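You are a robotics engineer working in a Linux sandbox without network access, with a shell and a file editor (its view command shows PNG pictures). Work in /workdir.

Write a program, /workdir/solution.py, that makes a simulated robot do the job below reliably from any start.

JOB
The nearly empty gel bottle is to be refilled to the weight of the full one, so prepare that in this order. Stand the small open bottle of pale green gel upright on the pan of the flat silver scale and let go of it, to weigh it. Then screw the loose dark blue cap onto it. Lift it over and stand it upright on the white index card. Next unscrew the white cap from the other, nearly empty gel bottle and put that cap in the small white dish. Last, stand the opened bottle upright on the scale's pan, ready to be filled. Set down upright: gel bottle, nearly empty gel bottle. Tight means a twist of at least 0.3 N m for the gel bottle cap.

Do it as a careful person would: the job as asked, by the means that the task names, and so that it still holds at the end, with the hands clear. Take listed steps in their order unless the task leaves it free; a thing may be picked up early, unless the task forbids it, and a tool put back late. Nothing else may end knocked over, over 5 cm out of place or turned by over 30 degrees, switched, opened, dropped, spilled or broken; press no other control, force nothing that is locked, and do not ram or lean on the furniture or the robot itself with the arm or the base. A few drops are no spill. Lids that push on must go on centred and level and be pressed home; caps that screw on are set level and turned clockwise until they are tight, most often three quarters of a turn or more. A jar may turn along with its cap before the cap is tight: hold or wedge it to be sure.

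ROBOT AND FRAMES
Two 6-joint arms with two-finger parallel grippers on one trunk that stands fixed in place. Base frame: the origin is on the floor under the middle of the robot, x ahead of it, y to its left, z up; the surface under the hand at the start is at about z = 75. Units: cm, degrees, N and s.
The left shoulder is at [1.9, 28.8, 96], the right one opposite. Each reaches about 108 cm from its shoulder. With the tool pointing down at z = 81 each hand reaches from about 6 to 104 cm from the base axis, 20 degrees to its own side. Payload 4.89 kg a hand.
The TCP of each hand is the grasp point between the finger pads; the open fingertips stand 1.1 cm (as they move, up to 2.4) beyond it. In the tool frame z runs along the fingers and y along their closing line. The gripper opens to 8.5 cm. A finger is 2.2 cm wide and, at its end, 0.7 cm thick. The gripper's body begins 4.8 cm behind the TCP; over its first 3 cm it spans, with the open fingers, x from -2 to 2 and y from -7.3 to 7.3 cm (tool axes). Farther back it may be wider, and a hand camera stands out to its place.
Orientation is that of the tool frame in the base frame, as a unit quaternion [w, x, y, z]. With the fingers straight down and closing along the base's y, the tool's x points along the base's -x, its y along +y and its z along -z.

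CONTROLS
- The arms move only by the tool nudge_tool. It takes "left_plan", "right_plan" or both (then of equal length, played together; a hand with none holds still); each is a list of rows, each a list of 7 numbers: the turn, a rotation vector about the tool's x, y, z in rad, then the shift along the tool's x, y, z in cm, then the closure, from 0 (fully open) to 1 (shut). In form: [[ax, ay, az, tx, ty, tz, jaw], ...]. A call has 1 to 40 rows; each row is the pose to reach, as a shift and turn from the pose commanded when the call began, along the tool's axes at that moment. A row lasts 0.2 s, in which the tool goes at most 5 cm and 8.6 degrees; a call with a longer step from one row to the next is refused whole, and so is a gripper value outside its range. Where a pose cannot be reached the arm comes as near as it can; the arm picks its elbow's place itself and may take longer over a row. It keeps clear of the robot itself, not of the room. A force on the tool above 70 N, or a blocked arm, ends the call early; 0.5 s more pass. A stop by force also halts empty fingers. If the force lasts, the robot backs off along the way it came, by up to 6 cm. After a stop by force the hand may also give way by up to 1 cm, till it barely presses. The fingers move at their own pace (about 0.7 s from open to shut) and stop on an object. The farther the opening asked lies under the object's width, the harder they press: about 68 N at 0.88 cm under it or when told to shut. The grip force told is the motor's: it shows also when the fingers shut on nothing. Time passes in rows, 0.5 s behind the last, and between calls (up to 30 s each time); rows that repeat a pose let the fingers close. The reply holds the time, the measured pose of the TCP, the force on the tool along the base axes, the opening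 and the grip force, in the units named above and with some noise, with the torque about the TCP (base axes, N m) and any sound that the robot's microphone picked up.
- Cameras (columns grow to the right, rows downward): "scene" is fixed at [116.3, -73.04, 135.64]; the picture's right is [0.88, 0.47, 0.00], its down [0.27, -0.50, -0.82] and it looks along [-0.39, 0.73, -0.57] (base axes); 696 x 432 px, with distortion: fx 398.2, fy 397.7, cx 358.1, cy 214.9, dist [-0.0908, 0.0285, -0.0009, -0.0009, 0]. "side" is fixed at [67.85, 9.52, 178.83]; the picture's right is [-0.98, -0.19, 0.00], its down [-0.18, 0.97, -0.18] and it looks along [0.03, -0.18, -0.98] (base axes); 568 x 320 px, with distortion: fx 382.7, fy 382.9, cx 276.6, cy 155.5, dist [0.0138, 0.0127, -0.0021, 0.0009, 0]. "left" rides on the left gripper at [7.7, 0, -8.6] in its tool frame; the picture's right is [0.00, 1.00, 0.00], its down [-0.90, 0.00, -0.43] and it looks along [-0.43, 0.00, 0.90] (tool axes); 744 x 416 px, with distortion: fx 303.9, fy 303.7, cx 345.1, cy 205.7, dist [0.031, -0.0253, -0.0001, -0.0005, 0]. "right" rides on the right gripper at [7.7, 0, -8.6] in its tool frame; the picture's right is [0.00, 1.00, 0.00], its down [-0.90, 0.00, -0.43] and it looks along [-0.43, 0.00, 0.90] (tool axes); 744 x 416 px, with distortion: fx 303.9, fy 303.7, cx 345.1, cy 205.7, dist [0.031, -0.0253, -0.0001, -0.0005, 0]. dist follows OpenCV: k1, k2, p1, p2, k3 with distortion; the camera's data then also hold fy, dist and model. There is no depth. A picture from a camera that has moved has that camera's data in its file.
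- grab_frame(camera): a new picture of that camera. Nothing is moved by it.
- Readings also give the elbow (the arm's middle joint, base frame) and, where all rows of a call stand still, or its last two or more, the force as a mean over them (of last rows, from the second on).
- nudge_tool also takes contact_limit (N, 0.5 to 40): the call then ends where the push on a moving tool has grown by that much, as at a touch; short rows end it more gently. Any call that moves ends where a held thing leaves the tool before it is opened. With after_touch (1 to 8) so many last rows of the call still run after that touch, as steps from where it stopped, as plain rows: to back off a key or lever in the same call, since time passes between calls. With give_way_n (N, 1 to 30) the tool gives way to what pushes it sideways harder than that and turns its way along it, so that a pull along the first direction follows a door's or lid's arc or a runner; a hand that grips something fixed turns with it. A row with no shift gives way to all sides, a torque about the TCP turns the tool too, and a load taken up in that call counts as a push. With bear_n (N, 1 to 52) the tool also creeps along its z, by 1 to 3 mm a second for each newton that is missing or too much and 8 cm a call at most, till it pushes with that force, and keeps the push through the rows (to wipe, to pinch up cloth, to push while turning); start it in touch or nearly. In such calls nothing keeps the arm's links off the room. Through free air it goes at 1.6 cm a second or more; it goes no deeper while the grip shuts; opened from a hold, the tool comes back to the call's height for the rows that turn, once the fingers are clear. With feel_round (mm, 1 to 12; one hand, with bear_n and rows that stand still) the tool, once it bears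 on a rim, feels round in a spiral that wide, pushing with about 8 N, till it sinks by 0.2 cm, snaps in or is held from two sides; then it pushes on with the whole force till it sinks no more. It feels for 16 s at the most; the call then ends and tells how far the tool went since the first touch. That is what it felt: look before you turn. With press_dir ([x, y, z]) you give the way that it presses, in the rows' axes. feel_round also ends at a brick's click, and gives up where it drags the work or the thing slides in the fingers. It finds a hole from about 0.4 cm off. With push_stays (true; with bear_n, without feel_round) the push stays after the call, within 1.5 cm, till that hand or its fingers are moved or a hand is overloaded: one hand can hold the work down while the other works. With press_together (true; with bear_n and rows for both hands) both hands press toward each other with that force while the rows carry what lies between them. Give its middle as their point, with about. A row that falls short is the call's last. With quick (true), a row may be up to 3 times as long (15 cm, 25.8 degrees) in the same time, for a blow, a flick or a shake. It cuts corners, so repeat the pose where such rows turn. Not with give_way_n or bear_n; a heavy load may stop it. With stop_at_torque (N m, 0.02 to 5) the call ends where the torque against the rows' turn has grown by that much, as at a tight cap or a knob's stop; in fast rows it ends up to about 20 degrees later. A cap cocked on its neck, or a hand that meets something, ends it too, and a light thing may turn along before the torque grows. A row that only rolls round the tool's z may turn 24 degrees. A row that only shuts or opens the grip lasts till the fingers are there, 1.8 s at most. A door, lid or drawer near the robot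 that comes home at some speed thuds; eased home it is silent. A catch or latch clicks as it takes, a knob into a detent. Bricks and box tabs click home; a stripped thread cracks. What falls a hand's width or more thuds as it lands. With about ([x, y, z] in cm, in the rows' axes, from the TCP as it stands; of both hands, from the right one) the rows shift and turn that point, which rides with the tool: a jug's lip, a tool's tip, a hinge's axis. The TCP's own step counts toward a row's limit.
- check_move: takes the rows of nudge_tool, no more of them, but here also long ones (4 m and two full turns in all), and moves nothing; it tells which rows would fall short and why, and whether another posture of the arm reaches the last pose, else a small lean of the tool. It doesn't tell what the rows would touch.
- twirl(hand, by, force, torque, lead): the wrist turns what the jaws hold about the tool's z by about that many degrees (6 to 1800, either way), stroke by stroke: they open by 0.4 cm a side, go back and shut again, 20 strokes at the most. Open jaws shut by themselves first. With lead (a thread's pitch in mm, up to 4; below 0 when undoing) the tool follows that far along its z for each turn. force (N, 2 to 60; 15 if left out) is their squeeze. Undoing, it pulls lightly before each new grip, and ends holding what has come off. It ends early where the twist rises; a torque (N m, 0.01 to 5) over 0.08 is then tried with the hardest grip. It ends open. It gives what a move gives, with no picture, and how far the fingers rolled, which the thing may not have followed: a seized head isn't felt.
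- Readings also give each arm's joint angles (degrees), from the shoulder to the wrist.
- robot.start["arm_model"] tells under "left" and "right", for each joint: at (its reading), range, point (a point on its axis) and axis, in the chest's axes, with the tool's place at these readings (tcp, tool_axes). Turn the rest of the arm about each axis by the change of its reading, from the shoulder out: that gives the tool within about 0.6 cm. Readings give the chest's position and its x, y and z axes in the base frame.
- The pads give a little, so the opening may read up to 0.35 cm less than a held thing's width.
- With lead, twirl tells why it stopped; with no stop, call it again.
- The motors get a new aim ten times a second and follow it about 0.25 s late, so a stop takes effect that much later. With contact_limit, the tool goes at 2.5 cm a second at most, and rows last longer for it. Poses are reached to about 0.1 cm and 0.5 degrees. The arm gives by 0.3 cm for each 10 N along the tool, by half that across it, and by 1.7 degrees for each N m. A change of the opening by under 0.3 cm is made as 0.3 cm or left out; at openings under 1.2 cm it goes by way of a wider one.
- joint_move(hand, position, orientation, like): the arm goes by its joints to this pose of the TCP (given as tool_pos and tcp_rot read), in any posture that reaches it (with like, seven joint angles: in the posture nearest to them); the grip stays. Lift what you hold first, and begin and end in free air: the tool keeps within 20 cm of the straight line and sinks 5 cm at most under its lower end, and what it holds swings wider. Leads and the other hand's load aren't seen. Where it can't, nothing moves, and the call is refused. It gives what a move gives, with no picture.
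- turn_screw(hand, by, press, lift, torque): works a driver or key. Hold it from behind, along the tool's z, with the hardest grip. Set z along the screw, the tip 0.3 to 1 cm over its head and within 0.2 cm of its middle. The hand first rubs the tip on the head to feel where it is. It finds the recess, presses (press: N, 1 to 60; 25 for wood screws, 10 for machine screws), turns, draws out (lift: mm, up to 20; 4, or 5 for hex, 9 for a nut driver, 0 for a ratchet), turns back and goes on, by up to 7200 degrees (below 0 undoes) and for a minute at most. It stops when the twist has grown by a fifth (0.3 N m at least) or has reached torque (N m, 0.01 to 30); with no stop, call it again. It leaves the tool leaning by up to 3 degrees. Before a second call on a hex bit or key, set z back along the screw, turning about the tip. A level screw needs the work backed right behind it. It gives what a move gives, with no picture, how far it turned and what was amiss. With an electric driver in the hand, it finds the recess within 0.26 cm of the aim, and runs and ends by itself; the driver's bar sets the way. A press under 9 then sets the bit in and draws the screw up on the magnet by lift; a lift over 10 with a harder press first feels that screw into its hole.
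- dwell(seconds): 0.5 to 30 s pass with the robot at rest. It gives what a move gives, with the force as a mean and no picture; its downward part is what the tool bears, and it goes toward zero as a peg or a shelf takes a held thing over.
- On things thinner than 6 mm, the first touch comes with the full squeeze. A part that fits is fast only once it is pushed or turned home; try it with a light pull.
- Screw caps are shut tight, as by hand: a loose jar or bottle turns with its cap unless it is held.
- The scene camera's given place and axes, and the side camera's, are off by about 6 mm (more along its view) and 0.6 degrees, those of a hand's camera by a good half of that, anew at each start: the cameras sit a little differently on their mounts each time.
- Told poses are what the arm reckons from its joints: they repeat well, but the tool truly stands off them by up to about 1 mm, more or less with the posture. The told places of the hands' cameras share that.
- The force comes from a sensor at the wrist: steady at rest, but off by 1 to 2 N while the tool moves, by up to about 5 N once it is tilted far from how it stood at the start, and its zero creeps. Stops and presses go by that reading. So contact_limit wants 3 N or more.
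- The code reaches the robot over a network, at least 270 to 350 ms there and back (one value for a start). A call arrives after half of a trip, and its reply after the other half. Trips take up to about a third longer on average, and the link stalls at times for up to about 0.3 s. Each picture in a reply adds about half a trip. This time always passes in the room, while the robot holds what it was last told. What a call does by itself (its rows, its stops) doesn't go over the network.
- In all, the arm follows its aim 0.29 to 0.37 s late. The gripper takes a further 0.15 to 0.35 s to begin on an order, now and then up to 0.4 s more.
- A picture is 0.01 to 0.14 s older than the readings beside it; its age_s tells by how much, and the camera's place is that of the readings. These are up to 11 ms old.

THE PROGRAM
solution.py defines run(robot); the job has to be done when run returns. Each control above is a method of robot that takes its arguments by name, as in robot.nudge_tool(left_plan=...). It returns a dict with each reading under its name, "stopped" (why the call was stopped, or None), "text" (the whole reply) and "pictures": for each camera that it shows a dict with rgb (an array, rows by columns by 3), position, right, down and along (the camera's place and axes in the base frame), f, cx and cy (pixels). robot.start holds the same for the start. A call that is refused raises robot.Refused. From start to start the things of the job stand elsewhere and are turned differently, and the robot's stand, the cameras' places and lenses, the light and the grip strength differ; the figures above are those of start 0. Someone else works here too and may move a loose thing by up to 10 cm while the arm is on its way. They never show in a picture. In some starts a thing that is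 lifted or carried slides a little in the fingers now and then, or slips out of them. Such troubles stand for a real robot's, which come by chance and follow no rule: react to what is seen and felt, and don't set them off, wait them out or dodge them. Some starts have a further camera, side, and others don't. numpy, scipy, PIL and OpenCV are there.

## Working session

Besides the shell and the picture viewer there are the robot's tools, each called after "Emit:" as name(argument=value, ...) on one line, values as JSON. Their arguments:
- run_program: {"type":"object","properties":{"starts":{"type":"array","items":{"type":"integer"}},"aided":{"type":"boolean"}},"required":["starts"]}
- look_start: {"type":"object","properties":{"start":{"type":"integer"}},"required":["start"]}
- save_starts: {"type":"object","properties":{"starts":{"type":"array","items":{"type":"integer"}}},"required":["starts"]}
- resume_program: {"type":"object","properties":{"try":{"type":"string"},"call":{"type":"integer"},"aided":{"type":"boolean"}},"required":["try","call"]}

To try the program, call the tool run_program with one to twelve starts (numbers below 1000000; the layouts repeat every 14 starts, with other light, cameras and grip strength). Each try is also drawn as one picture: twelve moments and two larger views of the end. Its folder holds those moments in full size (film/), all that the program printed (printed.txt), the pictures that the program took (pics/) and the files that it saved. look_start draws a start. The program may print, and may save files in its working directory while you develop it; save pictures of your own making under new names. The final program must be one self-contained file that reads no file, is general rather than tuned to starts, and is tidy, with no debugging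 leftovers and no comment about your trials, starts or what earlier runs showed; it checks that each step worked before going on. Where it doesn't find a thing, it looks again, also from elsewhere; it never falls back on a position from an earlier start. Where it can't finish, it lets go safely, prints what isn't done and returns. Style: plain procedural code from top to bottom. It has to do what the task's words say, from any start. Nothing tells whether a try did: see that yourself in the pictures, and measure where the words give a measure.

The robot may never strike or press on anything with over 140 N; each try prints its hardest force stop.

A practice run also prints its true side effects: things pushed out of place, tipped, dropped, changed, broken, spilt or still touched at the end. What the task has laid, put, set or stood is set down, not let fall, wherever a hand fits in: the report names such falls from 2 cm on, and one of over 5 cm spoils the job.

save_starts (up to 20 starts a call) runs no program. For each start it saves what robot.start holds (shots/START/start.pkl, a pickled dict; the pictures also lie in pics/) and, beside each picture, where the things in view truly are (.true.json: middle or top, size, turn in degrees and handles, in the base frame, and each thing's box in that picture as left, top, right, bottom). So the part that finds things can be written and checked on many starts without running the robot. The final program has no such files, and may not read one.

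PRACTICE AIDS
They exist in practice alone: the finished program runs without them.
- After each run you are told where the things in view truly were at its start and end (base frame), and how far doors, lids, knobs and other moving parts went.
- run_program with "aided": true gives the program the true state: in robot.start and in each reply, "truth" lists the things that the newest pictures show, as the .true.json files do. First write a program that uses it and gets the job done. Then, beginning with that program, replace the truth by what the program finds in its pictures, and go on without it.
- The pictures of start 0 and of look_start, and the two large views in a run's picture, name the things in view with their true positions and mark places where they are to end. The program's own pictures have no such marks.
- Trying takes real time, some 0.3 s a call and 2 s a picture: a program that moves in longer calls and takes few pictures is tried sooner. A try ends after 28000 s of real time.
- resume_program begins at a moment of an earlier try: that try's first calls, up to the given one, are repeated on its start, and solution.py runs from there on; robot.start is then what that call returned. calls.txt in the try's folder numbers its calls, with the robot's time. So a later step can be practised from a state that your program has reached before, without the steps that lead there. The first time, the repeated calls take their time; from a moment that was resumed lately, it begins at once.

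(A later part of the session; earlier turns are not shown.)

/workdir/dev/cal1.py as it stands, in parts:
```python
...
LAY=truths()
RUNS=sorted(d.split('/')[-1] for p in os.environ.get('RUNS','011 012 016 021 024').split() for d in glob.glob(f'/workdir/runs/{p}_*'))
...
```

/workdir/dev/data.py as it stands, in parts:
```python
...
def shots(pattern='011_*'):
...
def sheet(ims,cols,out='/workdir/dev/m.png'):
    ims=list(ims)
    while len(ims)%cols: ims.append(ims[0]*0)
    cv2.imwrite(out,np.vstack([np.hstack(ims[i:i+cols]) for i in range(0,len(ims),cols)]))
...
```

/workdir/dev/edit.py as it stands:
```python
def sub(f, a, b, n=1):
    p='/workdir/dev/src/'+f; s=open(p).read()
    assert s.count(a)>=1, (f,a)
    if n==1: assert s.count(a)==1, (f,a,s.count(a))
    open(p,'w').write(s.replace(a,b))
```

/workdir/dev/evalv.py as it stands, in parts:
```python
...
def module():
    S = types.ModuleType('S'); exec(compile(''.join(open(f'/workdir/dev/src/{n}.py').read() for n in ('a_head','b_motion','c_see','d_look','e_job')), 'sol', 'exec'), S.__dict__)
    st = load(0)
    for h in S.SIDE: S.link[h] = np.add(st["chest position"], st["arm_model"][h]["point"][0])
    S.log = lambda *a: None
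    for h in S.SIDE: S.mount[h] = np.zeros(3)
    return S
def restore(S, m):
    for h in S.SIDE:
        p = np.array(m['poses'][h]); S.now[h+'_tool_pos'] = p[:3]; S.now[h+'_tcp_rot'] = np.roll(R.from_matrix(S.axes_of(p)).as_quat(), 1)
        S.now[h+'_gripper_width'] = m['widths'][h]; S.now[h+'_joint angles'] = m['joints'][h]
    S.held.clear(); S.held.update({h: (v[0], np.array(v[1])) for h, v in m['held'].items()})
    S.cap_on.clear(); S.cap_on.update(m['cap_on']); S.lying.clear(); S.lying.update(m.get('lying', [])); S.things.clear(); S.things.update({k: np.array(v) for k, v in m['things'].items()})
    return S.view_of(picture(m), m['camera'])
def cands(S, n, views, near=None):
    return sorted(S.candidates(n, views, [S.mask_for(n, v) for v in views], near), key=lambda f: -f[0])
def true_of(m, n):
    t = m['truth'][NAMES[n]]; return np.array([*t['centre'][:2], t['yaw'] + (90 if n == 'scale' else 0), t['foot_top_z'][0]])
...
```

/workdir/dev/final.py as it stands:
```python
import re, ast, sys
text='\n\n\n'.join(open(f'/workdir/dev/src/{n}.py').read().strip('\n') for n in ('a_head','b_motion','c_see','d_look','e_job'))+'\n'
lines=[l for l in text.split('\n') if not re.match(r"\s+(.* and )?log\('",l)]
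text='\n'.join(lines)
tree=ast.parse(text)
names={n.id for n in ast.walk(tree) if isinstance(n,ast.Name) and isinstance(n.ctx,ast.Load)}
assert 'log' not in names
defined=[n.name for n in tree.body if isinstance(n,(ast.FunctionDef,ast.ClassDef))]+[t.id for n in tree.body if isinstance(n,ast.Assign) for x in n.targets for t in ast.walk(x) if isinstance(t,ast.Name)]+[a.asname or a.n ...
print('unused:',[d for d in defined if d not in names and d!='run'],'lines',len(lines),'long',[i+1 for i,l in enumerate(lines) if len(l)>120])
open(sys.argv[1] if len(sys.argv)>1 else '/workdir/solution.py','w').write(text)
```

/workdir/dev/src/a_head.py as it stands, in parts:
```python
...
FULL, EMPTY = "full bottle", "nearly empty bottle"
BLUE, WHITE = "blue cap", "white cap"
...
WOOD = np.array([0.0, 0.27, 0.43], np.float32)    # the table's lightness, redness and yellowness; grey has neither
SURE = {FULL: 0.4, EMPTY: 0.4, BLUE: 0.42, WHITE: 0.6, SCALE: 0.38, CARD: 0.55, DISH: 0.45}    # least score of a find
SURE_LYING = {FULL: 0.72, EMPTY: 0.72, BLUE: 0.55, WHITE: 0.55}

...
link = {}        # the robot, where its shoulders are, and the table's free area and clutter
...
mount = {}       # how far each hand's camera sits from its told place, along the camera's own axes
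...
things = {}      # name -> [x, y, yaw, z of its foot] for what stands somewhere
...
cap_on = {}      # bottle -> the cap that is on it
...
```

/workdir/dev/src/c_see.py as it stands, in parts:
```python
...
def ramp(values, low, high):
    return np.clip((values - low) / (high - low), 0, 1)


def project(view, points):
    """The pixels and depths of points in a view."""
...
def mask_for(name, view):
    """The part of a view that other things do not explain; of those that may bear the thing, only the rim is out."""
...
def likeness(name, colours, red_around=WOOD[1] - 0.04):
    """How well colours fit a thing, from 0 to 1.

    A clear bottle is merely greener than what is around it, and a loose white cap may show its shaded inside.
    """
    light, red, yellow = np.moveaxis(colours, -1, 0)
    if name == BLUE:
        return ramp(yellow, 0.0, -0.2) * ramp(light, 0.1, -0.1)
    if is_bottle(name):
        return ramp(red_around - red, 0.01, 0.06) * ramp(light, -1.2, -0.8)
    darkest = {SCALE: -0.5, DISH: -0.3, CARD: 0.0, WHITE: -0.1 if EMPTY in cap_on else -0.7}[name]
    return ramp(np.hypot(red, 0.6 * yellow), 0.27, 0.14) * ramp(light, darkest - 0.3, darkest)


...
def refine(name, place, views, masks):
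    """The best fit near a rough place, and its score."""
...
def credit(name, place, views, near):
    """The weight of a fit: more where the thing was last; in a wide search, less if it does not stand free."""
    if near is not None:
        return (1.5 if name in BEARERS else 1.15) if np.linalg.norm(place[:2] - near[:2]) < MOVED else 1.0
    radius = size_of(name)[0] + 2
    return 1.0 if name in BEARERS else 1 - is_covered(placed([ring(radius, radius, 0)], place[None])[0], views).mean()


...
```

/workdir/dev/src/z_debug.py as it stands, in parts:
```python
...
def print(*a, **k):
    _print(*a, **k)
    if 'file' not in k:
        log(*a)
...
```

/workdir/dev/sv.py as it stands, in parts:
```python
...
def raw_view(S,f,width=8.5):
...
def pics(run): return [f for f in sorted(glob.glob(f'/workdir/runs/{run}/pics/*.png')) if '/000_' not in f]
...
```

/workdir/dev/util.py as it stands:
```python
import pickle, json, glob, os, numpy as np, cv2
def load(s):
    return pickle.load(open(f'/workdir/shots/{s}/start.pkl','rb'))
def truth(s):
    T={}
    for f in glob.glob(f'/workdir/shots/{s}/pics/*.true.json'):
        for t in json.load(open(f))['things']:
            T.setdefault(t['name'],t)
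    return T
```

```bash
cd /workdir && cat > dev/cal5.py <<'EOF'
import sys; sys.path.insert(0,'/workdir/dev')
C=sys.argv[1:]; sys.argv=sys.argv[:1]
from cal1 import *
res={r[0]:r for r in pickle.load(open('/workdir/dev/cal4.pkl','rb'))}
S=module(); S.cap_on[S.EMPTY]=S.WHITE; ims=[]
for run in sorted(res,key=lambda k:res[k][3][S.BLUE][0])[:7]:
    T=LAY[int(run.split('start')[1])%14]; S.mount['right']=res[run][1]
    views=[raw_view(S,f) for f in pics(run)[:6]]; views=[v for v in views if v['position'][2]>115]
    S.things.clear()
    for n in (S.EMPTY,S.FULL): S.things[n]=np.r_[T[n],0,75]
    t=np.r_[T[S.BLUE],0,75]; masks=[S.mask_for(S.BLUE,v) for v in views]
    print(run,[round(float(S.refine(S.BLUE,t,views[:k],masks[:k])[0]),2) for k in range(3,len(views)+1)],'single',[round(float(S.refine(S.BLUE,t,[v],[m])[0]),2) for v,m in zip(views,masks)])
    for k in range(6):
        if k<len(views):
            u,v=S.project(views[k],np.r_[T[S.BLUE],76.3])[0]
            im=views[k]['rgb'][:,:,::-1]*(0.6+0.4*masks[k][...,None])
            ims.append(cv2.resize(cv2.getRectSubPix(im.astype(np.uint8),(50,50),(float(u),float(v))),(150,150),interpolation=cv2.INTER_NEAREST))
        else: ims.append(ims[-1]*0)
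sheet(ims,6)
EOF
export OMP_NUM_THREADS=1 OPENBLAS_NUM_THREADS=1; python3 dev/cal5.py
```

```text
012_start35 [0.55, 0.59] single [0.75, 0.13, 0.27, 0.82]
016_start49 [0.31, 0.58] single [0.21, 0.15, 0.23, 0.72]
024_start63 [0.32, 0.62] single [0.09, 0.19, 0.36, 0.8]
011_start21 [0.39] single [0.45, 0.11, 0.21]
024_start72 [0.43, 0.44, 0.44, 0.46] single [0.63, 0.48, 0.42, 0.59, 0.44, 0.8]
021_start58 [0.44] single [0.85, 0.48, 0.41]
012_start37 [0.54] single [0.79, 0.61, 0.47]
```

View /workdir/dev/m.png

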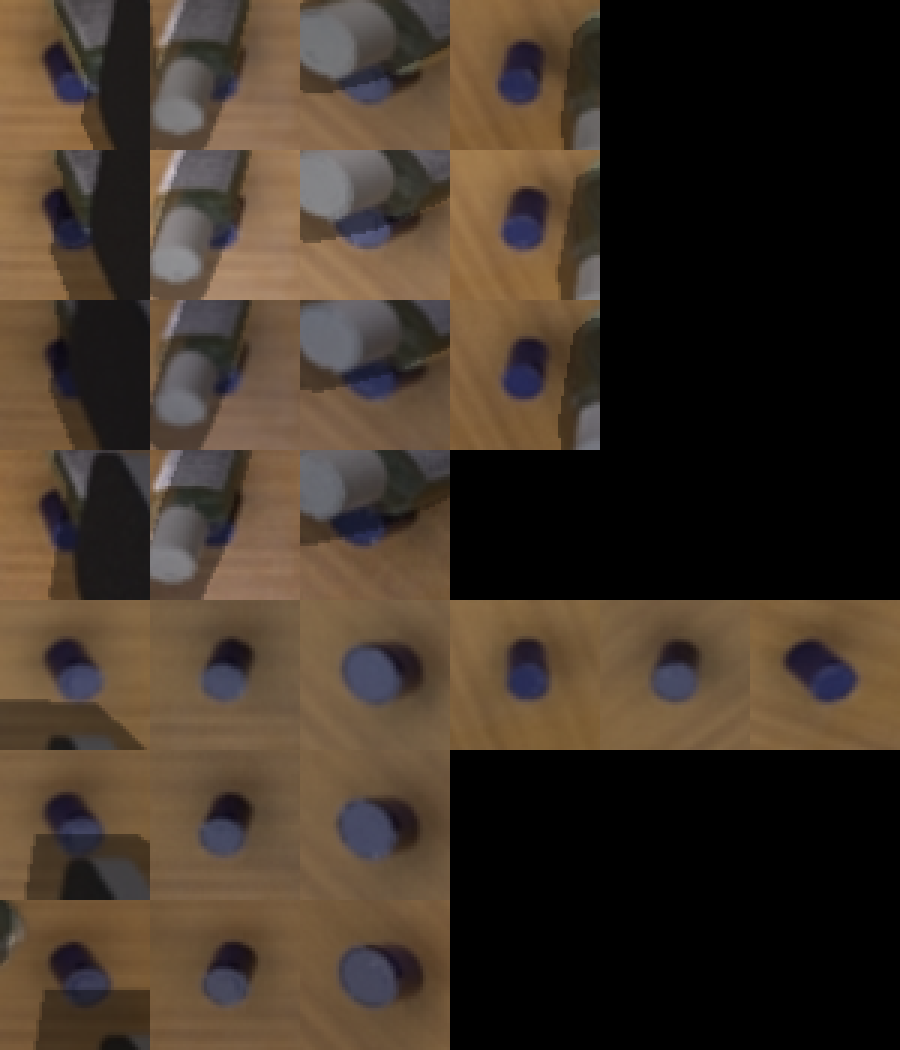

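```bash
cd /workdir && cat > dev/cal6.py <<'EOF'
import sys; sys.path.insert(0,'/workdir/dev')
C=sys.argv[1:]; sys.argv=sys.argv[:1]
from cal1 import *
res={r[0]:r for r in pickle.load(open('/workdir/dev/cal4.pkl','rb'))}
V=[(0,-0.2,0.1,-0.1),(0.05,-0.12,0.1,-0.1),(0.1,-0.1,0.15,-0.05),(0.15,-0.15,0.15,-0.05)]
def one(run):
    S=module(); base=S.likeness; T=LAY[int(run.split('start')[1])%14]; out=[]
    def use(v):
        S.likeness=lambda n,c,*a: S.ramp(c[...,2],v[0],v[1])*S.ramp(c[...,0],v[2],v[3]) if n==S.BLUE else base(n,c,*a)
    def tw(fits,t): return max([s for s,p in fits if np.linalg.norm(p[:2]-t)<1.5]+[0]),max([s for s,p in fits if np.linalg.norm(p[:2]-t)>3]+[0])
    S.mount['right']=res[run][1]; S.cap_on[S.EMPTY]=S.WHITE
    views=[raw_view(S,f) for f in pics(run)[:4]]; views=[v for v in views if v['position'][2]>115]
    for n in (S.EMPTY,S.FULL,S.DISH): S.things[n]=np.r_[T[n],0,75]
    row=[]
    for v in V:
        use(v); row.append(tw([(s*S.credit(S.BLUE,p,views,None),p) for s,p in cands(S,S.BLUE,views)],T[S.BLUE]))
    if run!='011_start21': out.append(('survey',run,row))
    for m in shots(run)[3:]:
        for n,_,near,got in m.get('asked',[]):
            if n==S.BLUE and near is not None and got is not None and not m.get('lying') and run[:3]!='021':
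                view=restore(S,m); row=[]
                for v in V:
                    use(v); row.append(tw(cands(S,n,[view],np.array(near)),true_of(m,n)[:2]))
                out.append(('near',run+'.%d'%m['k'],row))
    return out
if __name__=='__main__':
    from multiprocessing import Pool
    cv2.setNumThreads(1)
    with Pool(2) as p: rr=sum(p.map(one,RUNS,chunksize=1),[])
    for kind in ('survey','near'):
        x=np.array([r[2] for r in rr if r[0]==kind])
        for i,v in enumerate(V): print(kind,len(x),v,'true',np.sort(x[:,i,0])[:4].round(2),'wrong',np.sort(x[:,i,1])[-4:].round(2))
EOF
export OMP_NUM_THREADS=1 OPENBLAS_NUM_THREADS=1; time timeout 570 python3 dev/cal6.py
```

```text
survey 53 (0, -0.2, 0.1, -0.1) true [0.44 0.45 0.54 0.54] wrong [0.24 0.27 0.28 0.3 ]
survey 53 (0.05, -0.12, 0.1, -0.1) true [0.56 0.58 0.64 0.66] wrong [0.29 0.32 0.33 0.35]
survey 53 (0.1, -0.1, 0.15, -0.05) true [0.63 0.64 0.69 0.7 ] wrong [0.28 0.32 0.33 0.37]
survey 53 (0.15, -0.15, 0.15, -0.05) true [0.62 0.63 0.68 0.69] wrong [0.28 0.3  0.32 0.35]
near 77 (0, -0.2, 0.1, -0.1) true [0.54 0.55 0.62 0.62] wrong [0.08 0.08 0.08 0.08]
near 77 (0.05, -0.12, 0.1, -0.1) true [0.61 0.61 0.66 0.69] wrong [0.07 0.08 0.08 0.08]
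near 77 (0.1, -0.1, 0.15, -0.05) true [0.62 0.63 0.69 0.72] wrong [0.08 0.08 0.08 0.09]
near 77 (0.15, -0.15, 0.15, -0.05) true [0.61 0.62 0.7  0.73] wrong [0.08 0.09 0.09 0.09]
real	2m33.991s
user	4m27.496s
sys	0m21.771s
```

```bash
cd /workdir && export OMP_NUM_THREADS=1 OPENBLAS_NUM_THREADS=1; (python3 dev/evall.py lying | grep blue > /tmp/before.txt); python3 - <<'EOF'
import sys; sys.path.insert(0,'/workdir/dev')
from edit import sub
sub('c_see.py','ramp(yellow, 0.0, -0.2) * ramp(light, 0.1, -0.1)','ramp(yellow, 0.1, -0.1) * ramp(light, 0.15, -0.05)')
sub('a_head.py','BLUE: 0.42','BLUE: 0.45')
EOF
python3 dev/evall.py lying | grep blue > /tmp/after.txt; paste <(cut -c1-45 /tmp/before.txt) <(grep -o 'stand.*' /tmp/after.txt | cut -c1-42) | head -50; python3 dev/evall.py '016_*' | cut -c1-300
```

```text
39 4 blue c tilt 90 stand 0.97 lie 0.90 [ 0.8	stand 0.98 lie 0.97 [ 0.7 -0.1] 180 0.9s
39 5 blue c tilt 90 stand 0.63 lie 0.83 [0.4 	stand 0.69 lie 0.91 [0.5 0. ] -1 0.7s
39 6 blue c tilt 90 stand 0.93 lie 0.89 [ 0.6	stand 0.99 lie 0.98 [ 0.7 -0.1] 1 0.7s
39 7 blue c tilt 90 stand 0.81 lie 0.83 [-0. 	stand 0.86 lie 0.87 [-0.  -0.1] -179 0.8s
39 9 blue c tilt 180 stand 0.86 lie 0.45 [0.4	stand 0.97 lie 0.48 [0.4 0.1]  0.6s
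39 10 blue c tilt 180 stand 0.49 lie 0.35 [0.	stand 0.73 lie 0.49 [0.  0.2]  0.7s
39 11 blue c tilt 180 stand 0.47 lie 0.35 [ 0	stand 0.58 lie 0.46 [ 0.2 -0.2]  0.7s
41 4 blue c tilt 90 stand 0.97 lie 0.97 [0.9 	stand 0.98 lie 0.99 [0.9 0.3] -1 0.7s
41 5 blue c tilt 90 stand 0.74 lie 0.88 [0.5 	stand 0.79 lie 0.96 [0.5 0.6] 178 0.7s
41 6 blue c tilt 90 stand 1.00 lie 0.99 [0.8 	stand 1.00 lie 1.00 [0.8 0.4] 179 0.6s
41 7 blue c tilt 90 stand 0.81 lie 0.98 [-0.2	stand 0.89 lie 1.00 [-0.2 -0.4] 177 0.7s
41 9 blue c tilt 180 stand 0.91 lie 0.51 [0.6	stand 0.98 lie 0.55 [0.6 0.1]  0.6s
41 10 blue c tilt 180 stand 0.52 lie 0.37 [0.	stand 0.82 lie 0.52 [0.2 0.6]  0.7s
41 11 blue c tilt 180 stand 0.52 lie 0.43 [ 0	stand 0.62 lie 0.50 [ 0.5 -0.4]  0.8s
42 4 blue c tilt 90 stand 0.57 lie 0.79 [0.2 	stand 0.64 lie 0.84 [0.2 0.3] 178 0.7s
42 5 blue c tilt 90 stand 0.85 lie 0.86 [0.  	stand 0.93 lie 0.93 [0.  0.6] 0 0.7s
42 6 blue c tilt 90 stand 0.99 lie 0.95 [-0. 	stand 1.00 lie 0.99 [-0.   0.5] 178 0.7s
42 7 blue c tilt 90 stand 0.69 lie 0.61 [0.  	stand 0.76 lie 0.72 [0.  0.1] 1 0.6s
42 9 blue c tilt 180 stand 0.86 lie 0.44 [ 0.	stand 0.97 lie 0.48 [ 0.4 -0. ]  0.6s
42 10 blue c tilt 180 stand 0.55 lie 0.36 [0.	stand 0.70 lie 0.47 [0.2 0.1]  0.7s
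42 11 blue c tilt 180 stand 0.49 lie 0.38 [ 0	stand 0.60 lie 0.45 [ 0.2 -0.3]  0.6s
45 4 blue c tilt 90 stand 0.84 lie 0.90 [ 0.2	stand 0.88 lie 0.93 [ 0.2 -0.1] 177 0.7s
45 5 blue c tilt 90 stand 0.49 lie 0.72 [ 0.2	stand 0.54 lie 0.80 [ 0.3 -0.2] 0 0.6s
45 6 blue c tilt 90 stand 0.97 lie 0.88 [ 0.1	stand 0.99 lie 0.96 [ 0.1 -0.3] -176 0.7s
45 7 blue c tilt 90 stand 0.99 lie 0.99 [0.1 	stand 1.00 lie 1.00 [0.1 0. ] -1 0.7s
45 9 blue c tilt 180 stand 0.97 lie 0.47 [ 0.	stand 1.00 lie 0.52 [ 0.1 -0.1]  0.7s
45 10 blue c tilt 180 stand 0.51 lie 0.36 [-0	stand 0.82 lie 0.49 [0.1 0.1]  0.6s
45 11 blue c tilt 180 stand 0.54 lie 0.41 [-0	stand 0.62 lie 0.48 [-0.  -0.1]  0.7smultiprocessing.pool.RemoteTraceback: 
"""
Traceback (most recent call last):
  File "/workdir/dev/evall.py", line 27, in one
    a,b=both(S,n,view,np.array(near)); out.append((n,run,m['k'],a[0],b[0]))
        ~~~~^^^^^^^^^^^^^^^^^^^^^^^^^
  File "/workdir/dev/evall.py", line 8, in both
    out.append(cands(S,n,[view],near)[0]+(time.time()-t0,))
               ~~~~~^^^^^^^^^^^^^^^^^
  File "/workdir/dev/evalv.py", line 20, in cands
    return sorted(S.candidates(n, views, [S.mask_for(n, v) for v in views], near), key=lambda f: -f[0])
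                  ~~~~~~~~~~~~^^^^^^^^^^^^^^^^^^^^^^^^^^^^^^^^^^^^^^^^^^^^^^^^^^^
  File "sol", line 579, in candidates
KeyError: 'clutter'
"""

The above exception was the direct cause of the following exception:

Traceback (most recent call last):
  File "/workdir/dev/evall.py", line 35, in <module>
    with Pool(2) as p: res=sum(p.map(one,runs,chunksize=1),[])
                               ~~~~~^^^^^^^^^^^^^^^^^^^^^^
KeyError: 'clutter'
```

```bash
cd /workdir && export OMP_NUM_THREADS=1 OPENBLAS_NUM_THREADS=1; python3 - <<'EOF'
import sys; sys.path.insert(0,'/workdir/dev')
from edit import sub
sub('a_head.py','SURE_LYING = {FULL: 0.72, EMPTY: 0.72, BLUE: 0.55','SURE_LYING = {FULL: 0.72, EMPTY: 0.72, BLUE: 0.62')
s=open('/workdir/dev/evalv.py').read().replace("    S.log = lambda *a: None\n","    S.log = lambda *a: None\n    S.link['clutter'] = S.cKDTree([[0, 0]])\n"); open('/workdir/dev/evalv.py','w').write(s)
EOF
timeout 500 python3 dev/evall.py '016_*' | sed 's/np.float64//g' | cut -c1-250
```

```text
blue cap 12 [('41.12', (1.0), (0.59)), ('50.12', (1.0), (0.58)), ('43.12', (1.0), (0.54)), ('45.12', (1.0), (0.53)), ('42.12', (1.0), (0.52)), ('40.12', (1.0), (0.52))]
full bottle 36 [('47.18', (0.55), (0.56)), ('42.17', (0.67), (0.67)), ('43.17', (0.67), (0.67)), ('49.20', (0.66), (0.64)), ('46.17', (0.68), (0.64)), ('39.17', (0.65), (0.59))]
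nearly empty bottle 25 [('48.19', (0.92), (0.44)), ('43.19', (0.93), (0.41)), ('47.20', (0.96), (0.42)), ('49.22', (0.94), (0.41)), ('48.22', (0.87), (0.35)), ('44.30', (0.65), (0.26))]
white cap 12 [('41.26', (1.0), (0.74)), ('43.26', (0.99), (0.73)), ('42.26', (1.0), (0.71)), ('40.24', (0.99), (0.69)), ('50.26', (0.99), (0.69)), ('46.26', (0.99), (0.69))]
```

```bash
cd /workdir && export OMP_NUM_THREADS=1 OPENBLAS_NUM_THREADS=1; timeout 560 python3 dev/mock.py all 0 2 2>&1 | tail -n 12 | cut -c1-200; python3 dev/final.py
```

```text
2 102 t=533 calls=174 pics=33 high=14 carries=6 [0.2 0.2 0.5] ['(moved blue cap)'] []
3 103 t=512 calls=169 pics=33 high=14 carries=5 [0.4 0.4 0.5] ['(moved blue cap)'] ['Setback: the blue cap, or something near it, is not where it was.']
4 104 t=523 calls=171 pics=33 high=17 carries=6 [0.  0.1 0. ] ['(moved card)'] []
5 105 t=525 calls=173 pics=32 high=19 carries=6 [0.1 0.3 0.3] ['(moved nearly empty bottle)'] []
6 106 t=646 calls=212 pics=39 high=15 carries=7 [0.1 0.3 0.2] ['(moved blue cap)'] ['Setback: the fingers missed the blue cap.']
7 107 t=593 calls=195 pics=37 high=19 carries=8 [0.3 0.6 0.4] ['(moved full bottle)'] ['Setback: there is no way to put the white cap down.']
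8 108 t=543 calls=174 pics=33 high=18 carries=6 [0.3 0.5 0.6] ['(moved full bottle)'] []
9 109 t=502 calls=166 pics=32 high=21 carries=6 [0.3 0.2 0.3] ['(moved blue cap)'] []
11 111 t=509 calls=173 pics=35 high=14 carries=6 [0.2 0.2 0.1] ['(moved blue cap)'] ['Setback: the blue cap, or something near it, is not where it was.']
10 110 t=543 calls=176 pics=33 high=17 carries=6 [0.3 0.2 0.1] ['(moved blue cap)'] []
12 112 t=492 calls=161 pics=31 high=13 carries=5 [0.2 0.2 0.4] ['(moved full bottle)'] []
13 113 t=559 calls=186 pics=36 high=13 carries=7 [0.5 0.6 0.4] ['(moved nearly empty bottle)', 'hit left nearly empty bottle'] ['Setback: the fingers did not close on the nearly empty bottle.']
unused: [] lines 1319 long []
```

Emit:
run_program(starts=[72,75,76,77,78,79,80,81])

```text
start 72: the program ran to its end; ended at 612 s after 186 calls; force stops 0; side effects: none; picture: runs/025_start72/film.png
truly, at the start (base frame, cm): hand gel bottle middle [58.0, -1.9, 79.4], turned 124.0 degrees; parts scale pan top [59.6, 25.0, 76.8], turned -90.0 degrees; index card middle [62.4, -44.1, 75.1], turned -154.0 degrees; nearly empty gel bottle middle [66.1, -17.0, 79.4], turned 100.0 degrees; white gel bottle cap middle [66.1, -17.0, 83.6], turned 100.0 degrees; small dish middle [90.2, 5.7, 76.3], turned 69.0 degrees; white press top middle [66.1, -17.0, 85.0], turned to 0.0 degrees (shut 0.0, open 20.0); parts scale middle [57.8, 25.0, 75.9], turned -90.0 degrees; parts scale tare button middle [49.2, 19.5, 76.9], slid to -0.0 (shut 0.0, open 0.2); large steel washer middle [80.7, 19.9, 75.2], turned -90.0 degrees; blue press top middle [77.0, -11.0, 77.4], turned to 0.0 degrees (shut 0.0, open 20.0); gel bottle cap middle [77.0, -11.0, 76.0],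 turned -90.0 degrees; video adapter middle [90.2, -38.6, 75.9], turned 0.0 degrees; rechargeable battery middle [78.7, 47.9, 77.8], turned 95.0 degrees; front thumb screw middle [88.9, -46.0, 75.8], turned to 0.0 degrees (shut 0.0, open 720.0); monitor lead plug middle [90.2, -44.1, 75.8], turned 0.0 degrees
truly, at the end (base frame, cm): hand gel bottle middle [62.2, -44.0, 79.7], turned 164.0 degrees; parts scale pan top [59.6, 25.0, 76.8], turned -90.0 degrees; index card middle [62.4, -44.1, 75.1], turned -154.0 degrees; nearly empty gel bottle middle [59.6, 25.0, 81.2], turned -5.0 degrees; white gel bottle cap middle [90.0, 5.7, 76.4], turned 12.0 degrees; small dish middle [90.2, 5.7, 76.3], turned 69.0 degrees; blue press top middle [62.2, -44.0, 85.2], turned to 0.0 degrees (shut 0.0, open 20.0); gel bottle cap middle [62.2, -44.0, 83.8], turned 17.0 degrees; parts scale middle [57.8, 25.0, 75.9], turned -90.0 degrees; parts scale tare button middle [49.2, 19.5, 76.9], slid to -0.0 (shut 0.0, open 0.2); rechargeable battery middle [78.7, 47.9, 77.8], turned 95.0 degrees; rechargeable battery middle [78.7, 51.5, 77.8], turned 58.0 degrees; rechargeable battery middle [78.7, 55.1, 77.8], turned 21.0 degrees; rechargeable battery middle [82.3, 47.9, 77.8], turned -16.0 degrees
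truly, parts that move: white press top turns from 0 (shut) to 20 (open) degrees: 0 at the start, 0 to 0 on the way, 0 at the end; parts scale tare button slides from 0 (shut) to 2 (open) mm: -0 at the start, -0 to -0 on the way, -0 at the end; blue press top turns from 0 (shut) to 20 (open) degrees: 0 at the start, 0 to 0 on the way, 0 at the end; front thumb screw turns from 0 (shut) to 720 (open) degrees: 0 at the start, 0 to 0 on the way, 0 at the end; motor test rig lid turns from 0 (shut) to 125 (open) degrees: -0 at the start, -0 to -0 on the way, -0 at the end; motor switch slides from 0 (shut) to 12 (open) mm: 0 at the start, 0 to 0 on the way, 0 at the end; back thumb screw turns from 0 (shut) to 720 (open) degrees: 0 at the start, 0 to 0 on the way, 0 at the end
The job is done.

start 75: the program ran to its end; ended at 588 s after 183 calls; force stops 0; side effects: none; picture: runs/025_start75/film.png
truly, at the start (base frame, cm): hand gel bottle middle [64.2, 14.1, 79.4], turned -44.0 degrees; parts scale pan top [66.8, 32.1, 76.8], turned -90.0 degrees; index card middle [69.0, -4.2, 75.1], turned 101.0 degrees; nearly empty gel bottle middle [50.7, -3.2, 79.4], turned -165.0 degrees; white gel bottle cap middle [50.7, -3.2, 83.6], turned -165.0 degrees; small dish middle [93.0, 3.4, 76.3], turned 98.0 degrees; white press top middle [50.7, -3.2, 85.0], turned to 0.0 degrees (shut 0.0, open 20.0); parts scale middle [65.0, 32.1, 75.9], turned -90.0 degrees; parts scale tare button middle [56.4, 26.6, 76.9], slid to -0.0 (shut 0.0, open 0.2); blue press top middle [77.0, -11.0, 77.4], turned to 0.0 degrees (shut 0.0, open 20.0); gel bottle cap middle [77.0, -11.0, 76.0], turned -90.0 degrees; rechargeable battery middle [78.7, 47.9, 77.8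], turned 95.0 degrees; rechargeable battery middle [78.7, 51.5, 77.8], turned 58.0 degrees; rechargeable battery middle [82.3, 47.9, 77.8], turned -16.0 degrees; rechargeable battery middle [82.3, 51.5, 77.8], turned -53.0 degrees; rechargeable battery middle [78.7, 55.1, 77.8], turned 21.0 degrees
truly, at the end (base frame, cm): hand gel bottle middle [69.0, -4.0, 79.7], turned 22.0 degrees; parts scale pan top [66.8, 32.1, 76.8], turned -90.0 degrees; index card middle [69.0, -4.2, 75.1], turned 101.0 degrees; nearly empty gel bottle middle [66.9, 32.3, 81.2], turned -171.0 degrees; white gel bottle cap middle [93.2, 3.6, 76.4], turned -168.0 degrees; small dish middle [93.0, 3.4, 76.3], turned 98.0 degrees; parts scale tare button middle [56.4, 26.6, 76.9], slid to -0.0 (shut 0.0, open 0.2); parts scale middle [65.0, 32.1, 75.9], turned -90.0 degrees; rechargeable battery middle [78.7, 47.9, 77.8], turned 95.0 degrees; rechargeable battery middle [78.7, 51.5, 77.8], turned 58.0 degrees; rechargeable battery middle [78.7, 55.1, 77.8], turned 21.0 degrees; rechargeable battery middle [82.3, 47.9, 77.8], turned -16.0 degrees
truly, parts that move: white press top turns from 0 (shut) to 20 (open) degrees: 0 at the start, 0 to 0 on the way, 0 at the end; parts scale tare button slides from 0 (shut) to 2 (open) mm: -0 at the start, -0 to -0 on the way, -0 at the end; blue press top turns from 0 (shut) to 20 (open) degrees: 0 at the start, 0 to 0 on the way, 0 at the end
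The job is done.

start 76: the program ran to its end; ended at 587 s after 176 calls; force stops 0; side effects: none; picture: runs/025_start76/film.png
truly, at the start (base frame, cm): hand gel bottle middle [62.5, -13.8, 79.4], turned -177.0 degrees; parts scale pan top [76.6, 20.0, 76.8], turned -90.0 degrees; index card middle [74.3, -30.1, 75.1], turned 158.0 degrees; nearly empty gel bottle middle [57.6, -6.7, 79.4], turned -80.0 degrees; white gel bottle cap middle [57.6, -6.7, 83.6], turned -80.0 degrees; small dish middle [87.6, -3.8, 76.3], turned -142.0 degrees; parts scale tare button middle [66.2, 14.5, 76.9], slid to -0.0 (shut 0.0, open 0.2); white press top middle [57.6, -6.7, 85.0], turned to 0.0 degrees (shut 0.0, open 20.0); parts scale middle [74.8, 20.0, 75.9], turned -90.0 degrees
truly, at the end (base frame, cm): hand gel bottle middle [74.3, -29.8, 79.7], turned 176.0 degrees; parts scale pan top [76.6, 20.0, 76.8], turned -90.0 degrees; index card middle [74.3, -30.1, 75.1], turned 158.0 degrees; nearly empty gel bottle middle [76.6, 20.1, 81.2], turned 173.0 degrees; white gel bottle cap middle [87.4, -3.5, 76.4], turned -82.0 degrees; small dish middle [87.6, -3.8, 76.3], turned -142.0 degrees; blue press top middle [74.3, -29.8, 85.2], turned to 0.0 degrees (shut 0.0, open 20.0); gel bottle cap middle [74.3, -29.8, 83.8], turned 54.0 degrees; parts scale tare button middle [66.2, 14.5, 76.9], slid to -0.0 (shut 0.0, open 0.2)
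truly, parts that move: parts scale tare button slides from 0 (shut) to 2 (open) mm: -0 at the start, -0 to -0 on the way, -0 at the end; white press top turns from 0 (shut) to 20 (open) degrees: 0 at the start, 0 to 0 on the way, 0 at the end; blue press top turns from 0 (shut) to 20 (open) degrees: 0 at the start, 0 to 0 on the way, 0 at the end; test button slides from 0 (shut) to 2 (open) mm: -0 at the start, -0 to -0 on the way, -0 at the end; battery tester lid turns from 0 (shut) to 125 (open) degrees: -0 at the start, -0 to -0 on the way, -0 at the end; front thumb screw turns from 0 (shut) to 720 (open) degrees: 0 at the start, 0 to 0 on the way, 0 at the end; back thumb screw turns from 0 (shut) to 720 (open) degrees: 0 at the start, 0 to 0 on the way, 0 at the end
The job is done.

start 77: the program ran to its end; ended at 679 s after 202 calls; force stops 0; side effects: none; picture: runs/025_start77/film.png
truly, at the start (base frame, cm): hand gel bottle middle [74.9, -18.0, 79.4], turned -9.0 degrees; parts scale pan top [71.6, 25.0, 76.8], turned -90.0 degrees; index card middle [65.3, -6.1, 75.1], turned -30.0 degrees; nearly empty gel bottle middle [82.1, -10.9, 79.4], turned 92.0 degrees; white gel bottle cap middle [82.1, -10.9, 83.6], turned 92.0 degrees; small dish middle [102.0, 5.0, 76.3], turned 161.0 degrees; parts scale tare button middle [61.2, 19.5, 76.9], slid to -0.0 (shut 0.0, open 0.2); parts scale middle [69.8, 25.0, 75.9], turned -90.0 degrees; white press top middle [82.1, -10.9, 85.0], turned to 0.0 degrees (shut 0.0, open 20.0); blue press top middle [87.0, -11.0, 77.4], turned to 0.0 degrees (shut 0.0, open 20.0); gel bottle cap middle [87.0, -11.0, 76.0], turned -90.0 degrees
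truly, at the end (base frame, cm): hand gel bottle middle [65.1, -6.0, 79.7], turned 13.0 degrees; parts scale pan top [71.6, 25.0, 76.8], turned -90.0 degrees; index card middle [65.3, -6.1, 75.1], turned -30.0 degrees; nearly empty gel bottle middle [70.9, 25.3, 81.2], turned -7.0 degrees; white gel bottle cap middle [101.2, 5.3, 76.4], turned 45.0 degrees; small dish middle [102.0, 5.0, 76.3], turned 161.0 degrees; parts scale tare button middle [61.2, 19.5, 76.9], slid to -0.0 (shut 0.0, open 0.2); parts scale middle [69.8, 25.0, 75.9], turned -90.0 degrees
truly, parts that move: parts scale tare button slides from 0 (shut) to 2 (open) mm: -0 at the start, -0 to -0 on the way, -0 at the end; white press top turns from 0 (shut) to 20 (open) degrees: 0 at the start, 0 to 0 on the way, 0 at the end; blue press top turns from 0 (shut) to 20 (open) degrees: 0 at the start, 0 to 0 on the way, 0 at the end; test button slides from 0 (shut) to 2 (open) mm: -0 at the start, -0 to -0 on the way, -0 at the end
The job is done.

start 78: the program ran to its end; ended at 646 s after 185 calls; force stops 0; side effects: none; picture: runs/025_start78/film.png
truly, at the start (base frame, cm): hand gel bottle middle [62.6, -12.0, 79.4], turned -41.0 degrees; parts scale pan top [84.0, 25.0, 76.8], turned -90.0 degrees; index card middle [79.8, -32.3, 75.1], turned -169.0 degrees; nearly empty gel bottle middle [73.2, -6.1, 79.4], turned 26.0 degrees; white gel bottle cap middle [73.2, -6.1, 83.6], turned 26.0 degrees; small dish middle [95.8, 7.0, 76.3], turned -131.0 degrees; parts scale tare button middle [73.6, 19.5, 76.9], slid to -0.0 (shut 0.0, open 0.2); parts scale middle [82.2, 25.0, 75.9], turned -90.0 degrees; white press top middle [73.2, -6.1, 85.0], turned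 to 0.0 degrees (shut 0.0, open 20.0); rechargeable battery middle [88.7, 47.9, 77.8], turned 95.0 degrees
truly, at the end (base frame, cm): hand gel bottle middle [79.6, -32.3, 79.7], turned -8.0 degrees; parts scale pan top [84.0, 25.0, 76.8], turned -90.0 degrees; index card middle [79.8, -32.3, 75.1], turned -169.0 degrees; nearly empty gel bottle middle [84.4, 25.0, 81.2], turned 3.0 degrees; white gel bottle cap middle [96.1, 7.0, 76.4], turned 137.0 degrees; small dish middle [95.8, 7.0, 76.3], turned -131.0 degrees; blue press top middle [79.6, -32.3, 85.2], turned to 0.0 degrees (shut 0.0, open 20.0); gel bottle cap middle [79.6, -32.3, 83.8], turned 54.0 degrees
truly, parts that move: parts scale tare button slides from 0 (shut) to 2 (open) mm: -0 at the start, -0 to -0 on the way, -0 at the end; white press top turns from 0 (shut) to 20 (open) degrees: 0 at the start, 0 to 0 on the way, 0 at the end; blue press top turns from 0 (shut) to 20 (open) degrees: 0 at the start, 0 to 0 on the way, 0 at the end; test button slides from 0 (shut) to 2 (open) mm: -0 at the start, -0 to -0 on the way, -0 at the end; battery tester lid turns from 0 (shut) to 125 (open) degrees: -0 at the start, -0 to -0 on the way, -0 at the end; front thumb screw turns from 0 (shut) to 720 (open) degrees: 0 at the start, 0 to 0 on the way, 0 at the end; back thumb screw turns from 0 (shut) to 720 (open) degrees: 0 at the start, 0 to 0 on the way, 0 at the end
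The job is done.

start 79: the program ran to its end; ended at 583 s after 182 calls; force stops 0; side effects: none; picture: runs/025_start79/film.png
truly, at the start (base frame, cm): hand gel bottle middle [71.5, -18.0, 79.4], turned -84.0 degrees; parts scale pan top [66.8, 20.4, 76.8], turned -90.0 degrees; index card middle [74.0, -27.3, 75.1], turned -44.0 degrees; nearly empty gel bottle middle [62.7, 3.3, 79.4], turned 154.0 degrees; white gel bottle cap middle [62.7, 3.3, 83.6], turned 154.0 degrees; small dish middle [100.1, 13.4, 76.3], turned -28.0 degrees; white press top middle [62.7, 3.3, 85.0], turned to 0.0 degrees (shut 0.0, open 20.0); parts scale tare button middle [56.4, 14.9, 76.9], slid to -0.0 (shut 0.0, open 0.2); parts scale middle [65.0, 20.4, 75.9], turned -90.0 degrees; blue press top middle [77.0, -11.0, 77.4], turned to 0.0 degrees (shut 0.0, open 20.0); gel bottle cap middle [77.0, -11.0, 76.0], turned -90.0 degrees; large steel washer middle [87.8, 15.2, 75.2], turned -90.0 degrees; video adapter middle [90.2, -38.6, 75.9], turned 0.0 degrees; monitor lead plug middle [90.2, -44.1, 75.8], turned 0.0 degrees; front thumb screw middle [88.9, -46.0, 75.8], turned to 0.0 degrees (shut 0.0, open 720.0)
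truly, at the end (base frame, cm): hand gel bottle middle [73.7, -27.1, 79.7], turned 180.0 degrees; parts scale pan top [66.8, 20.4, 76.8], turned -90.0 degrees; index card middle [74.0, -27.3, 75.1], turned -44.0 degrees; nearly empty gel bottle middle [66.5, 20.3, 81.2], turned 173.0 degrees; white gel bottle cap middle [99.5, 13.0, 76.4], turned -143.0 degrees; small dish middle [100.1, 13.3, 76.3], turned -28.0 degrees; blue press top middle [73.7, -27.1, 85.2], turned to 0.0 degrees (shut 0.0, open 20.0); gel bottle cap middle [73.7, -27.1, 83.8], turned 53.0 degrees; parts scale middle [65.0, 20.4, 75.9], turned -90.0 degrees; parts scale tare button middle [56.4, 14.9, 76.9], slid to -0.0 (shut 0.0, open 0.2); rechargeable battery middle [78.7, 47.9, 77.8], turned 95.0 degrees; rechargeable battery middle [78.7, 51.5, 77.8], turned 58.0 degrees; rechargeable battery middle [78.7, 55.1, 77.8], turned 21.0 degrees; rechargeable battery middle [82.3, 47.9, 77.8], turned -16.0 degrees
truly, parts that move: white press top turns from 0 (shut) to 20 (open) degrees: 0 at the start, 0 to 0 on the way, 0 at the end; parts scale tare button slides from 0 (shut) to 2 (open) mm: -0 at the start, -0 to -0 on the way, -0 at the end; blue press top turns from 0 (shut) to 20 (open) degrees: 0 at the start, 0 to 0 on the way, 0 at the end; front thumb screw turns from 0 (shut) to 720 (open) degrees: 0 at the start, 0 to 0 on the way, 0 at the end; back thumb screw turns from 0 (shut) to 720 (open) degrees: 0 at the start, 0 to 0 on the way, 0 at the end; battery tester lid turns from 0 (shut) to 125 (open) degrees: -0 at the start, -0 to -0 on the way, -0 at the end; test button slides from 0 (shut) to 2 (open) mm: -0 at the start, -0 to -0 on the way, -0 at the end
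The job is done.

start 80: the program ran to its end; ended at 612 s after 185 calls; force stops 0; side effects: none; picture: runs/025_start80/film.png
truly, at the start (base frame, cm): hand gel bottle middle [63.5, 0.3, 79.4], turned 19.0 degrees; parts scale pan top [76.8, 25.9, 76.8], turned -90.0 degrees; index card middle [74.2, -27.9, 75.1], turned -156.0 degrees; nearly empty gel bottle middle [70.2, 1.5, 79.4], turned 32.0 degrees; white gel bottle cap middle [70.2, 1.5, 83.6], turned 32.0 degrees; small dish middle [91.1, -7.4, 76.3], turned -74.0 degrees; parts scale tare button middle [66.4, 20.4, 76.9], slid to -0.0 (shut 0.0, open 0.2); white press top middle [70.2, 1.5, 85.0], turned to 0.0 degrees (shut 0.0, open 20.0); parts scale middle [75.0, 25.9, 75.9], turned -90.0 degrees; blue press top middle [87.0, -16.0, 77.4], turned to 0.0 degrees (shut 0.0, open 20.0); gel bottle cap middle [87.0, -16.0, 76.0], turned -90.0 degrees
truly, at the end (base frame, cm): hand gel bottle middle [73.9, -27.7, 79.7], turned 0.0 degrees; parts scale pan top [76.8, 25.9, 76.8], turned -90.0 degrees; index card middle [74.2, -27.9, 75.1], turned -156.0 degrees; nearly empty gel bottle middle [76.6, 25.8, 81.2], turned 5.0 degrees; white gel bottle cap middle [87.6, 1.3, 76.4], turned 28.0 degrees; small dish middle [87.9, 1.4, 76.3], turned -76.0 degrees; blue press top middle [73.9, -27.7, 85.2], turned to 0.0 degrees (shut 0.0, open 20.0); gel bottle cap middle [73.9, -27.7, 83.8], turned -128.0 degrees; parts scale tare button middle [66.4, 20.4, 76.9], slid to -0.0 (shut 0.0, open 0.2); parts scale middle [75.0, 25.9, 75.9], turned -90.0 degrees
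truly, parts that move: parts scale tare button slides from 0 (shut) to 2 (open) mm: -0 at the start, -0 to -0 on the way, -0 at the end; white press top turns from 0 (shut) to 20 (open) degrees: 0 at the start, 0 to 0 on the way, 0 at the end; blue press top turns from 0 (shut) to 20 (open) degrees: 0 at the start, 0 to 0 on the way, 0 at the end; front thumb screw turns from 0 (shut) to 720 (open) degrees: 0 at the start, 0 to 0 on the way, 0 at the end
The job is done.

start 81: the program ran to its end; ended at 578 s after 178 calls; force stops 0; side effects: none; picture: runs/025_start81/film.png
truly, at the start (base frame, cm): hand gel bottle middle [72.6, 2.5, 79.4], turned 154.0 degrees; parts scale pan top [61.1, 15.0, 76.8], turned -90.0 degrees; index card middle [55.3, -26.5, 75.1], turned -110.0 degrees; nearly empty gel bottle middle [54.8, -0.1, 79.4], turned 162.0 degrees; white gel bottle cap middle [54.8, -0.1, 83.6], turned 162.0 degrees; small dish middle [95.7, 6.2, 76.3], turned -6.0 degrees; white press top middle [54.8, -0.1, 85.0], turned to 0.0 degrees (shut 0.0, open 20.0); parts scale tare button middle [50.7, 9.5, 76.9], slid to -0.0 (shut 0.0, open 0.2); parts scale middle [59.3, 15.0, 75.9], turned -90.0 degrees; blue press top middle [77.0, -21.0, 77.4], turned to 0.0 degrees (shut 0.0, open 20.0); gel bottle cap middle [77.0, -21.0, 76.0], turned -90.0 degrees; large steel washer middle [82.1, 9.9, 75.2], turned -90.0 degrees; rechargeable battery middle [78.7, 37.9, 77.8], turned 95.0 degrees
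truly, at the end (base frame, cm): hand gel bottle middle [55.0, -26.5, 79.7], turned 179.0 degrees; parts scale pan top [61.1, 15.0, 76.8], turned -90.0 degrees; index card middle [55.3, -26.5, 75.1], turned -110.0 degrees; nearly empty gel bottle middle [61.1, 14.8, 81.2], turned 166.0 degrees; white gel bottle cap middle [95.5, 6.2, 76.4], turned -150.0 degrees; small dish middle [95.7, 6.2, 76.3], turned -6.0 degrees; blue press top middle [55.0, -26.5, 85.2], turned to 0.0 degrees (shut 0.0, open 20.0); gel bottle cap middle [55.0, -26.5, 83.8], turned 68.0 degrees; rechargeable battery middle [78.7, 41.5, 77.8], turned 58.0 degrees; rechargeable battery middle [78.7, 45.1, 77.8], turned 21.0 degrees; rechargeable battery middle [78.7, 37.9, 77.8], turned 95.0 degrees; parts scale middle [59.3, 15.0, 75.9], turned -90.0 degrees; battery rack middle [80.5, 41.5, 76.1], turned -90.0 degrees; rechargeable battery middle [82.3, 41.5, 77.8], turned -53.0 degrees; rechargeable battery middle [82.3, 45.1, 77.8], turned -90.0 degrees; rechargeable battery middle [82.3, 37.9, 77.8], turned -16.0 degrees
truly, parts that move: white press top turns from 0 (shut) to 20 (open) degrees: 0 at the start, 0 to 0 on the way, 0 at the end; parts scale tare button slides from 0 (shut) to 2 (open) mm: -0 at the start, -0 to -0 on the way, -0 at the end; blue press top turns from 0 (shut) to 20 (open) degrees: 0 at the start, 0 to 0 on the way, 0 at the end; test button slides from 0 (shut) to 2 (open) mm: -0 at the start, -0 to -0 on the way, -0 at the end; battery tester lid turns from 0 (shut) to 125 (open) degrees: -0 at the start, -0 to -0 on the way, -0 at the end
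The job is done.
```

View /workdir/runs/025_start80/film.png

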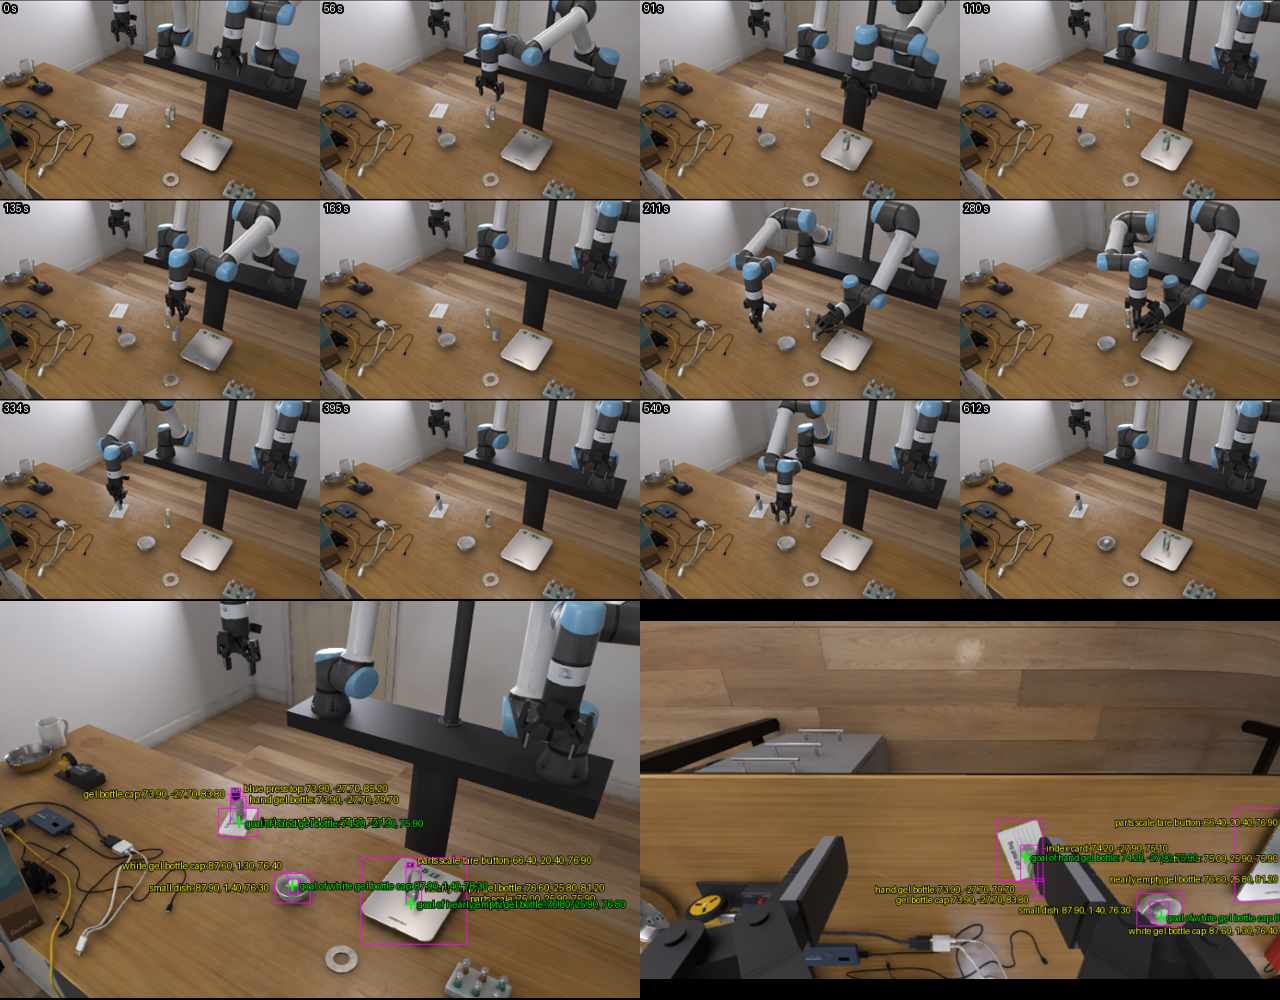

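```bash
cd /workdir && grep -h " twirl " runs/016_start*/replies.txt runs/012_start*/replies.txt | grep screw_on | sed 's/.* w /w /' | cut -c1-260 | head -8; grep -h " twirl " runs/01[126]_start*/replies.txt | grep screw_on | sed 's/.*\] //' | sed 's/[0-9.]\+/N/g' | sort | uniq -c
```

```text
w 3.49 g 0.0 F [0.4, -0.2, 0.4] T [0.04, 0.07, 0.01] the twist at the wrist rose to the torque asked for
w 3.49 g 0.0 F [-0.3, 0.2, 0.2] T [-0.02, -0.05, 0.01] the twist at the wrist rose to the torque asked for
w 3.49 g 0.1 F [0.1, 0.4, -0.1] T [-0.04, 0.02, 0.01] the twist at the wrist rose to the torque asked for
w 3.47 g 0.1 F [-0.2, -0.1, -0.7] T [0.03, -0.02, 0.02] the twist at the wrist rose to the torque asked for
w 3.48 g 0.0 F [0.5, 0.0, 0.3] T [0.0, 0.06, 0.02] the twist at the wrist rose to the torque asked for
w 3.46 g 0.2 F [1.1, -0.2, 0.9] T [0.02, 0.14, -0.01] the twist at the wrist rose to the torque asked for
w 3.49 g 0.0 F [-0.2, -0.2, 0.0] T [0.05, -0.01, 0.0] the twist at the wrist rose to the torque asked for
w 3.44 g 0.0 F [-0.4, 0.0, 0.3] T [0.0, -0.07, -0.01] the twist at the wrist rose to the torque asked for
      5 it turns too hard, or the strokes slip, at about N N m
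      1 the grip shut on nothing
     35 the twist at the wrist rose to the torque asked for
```

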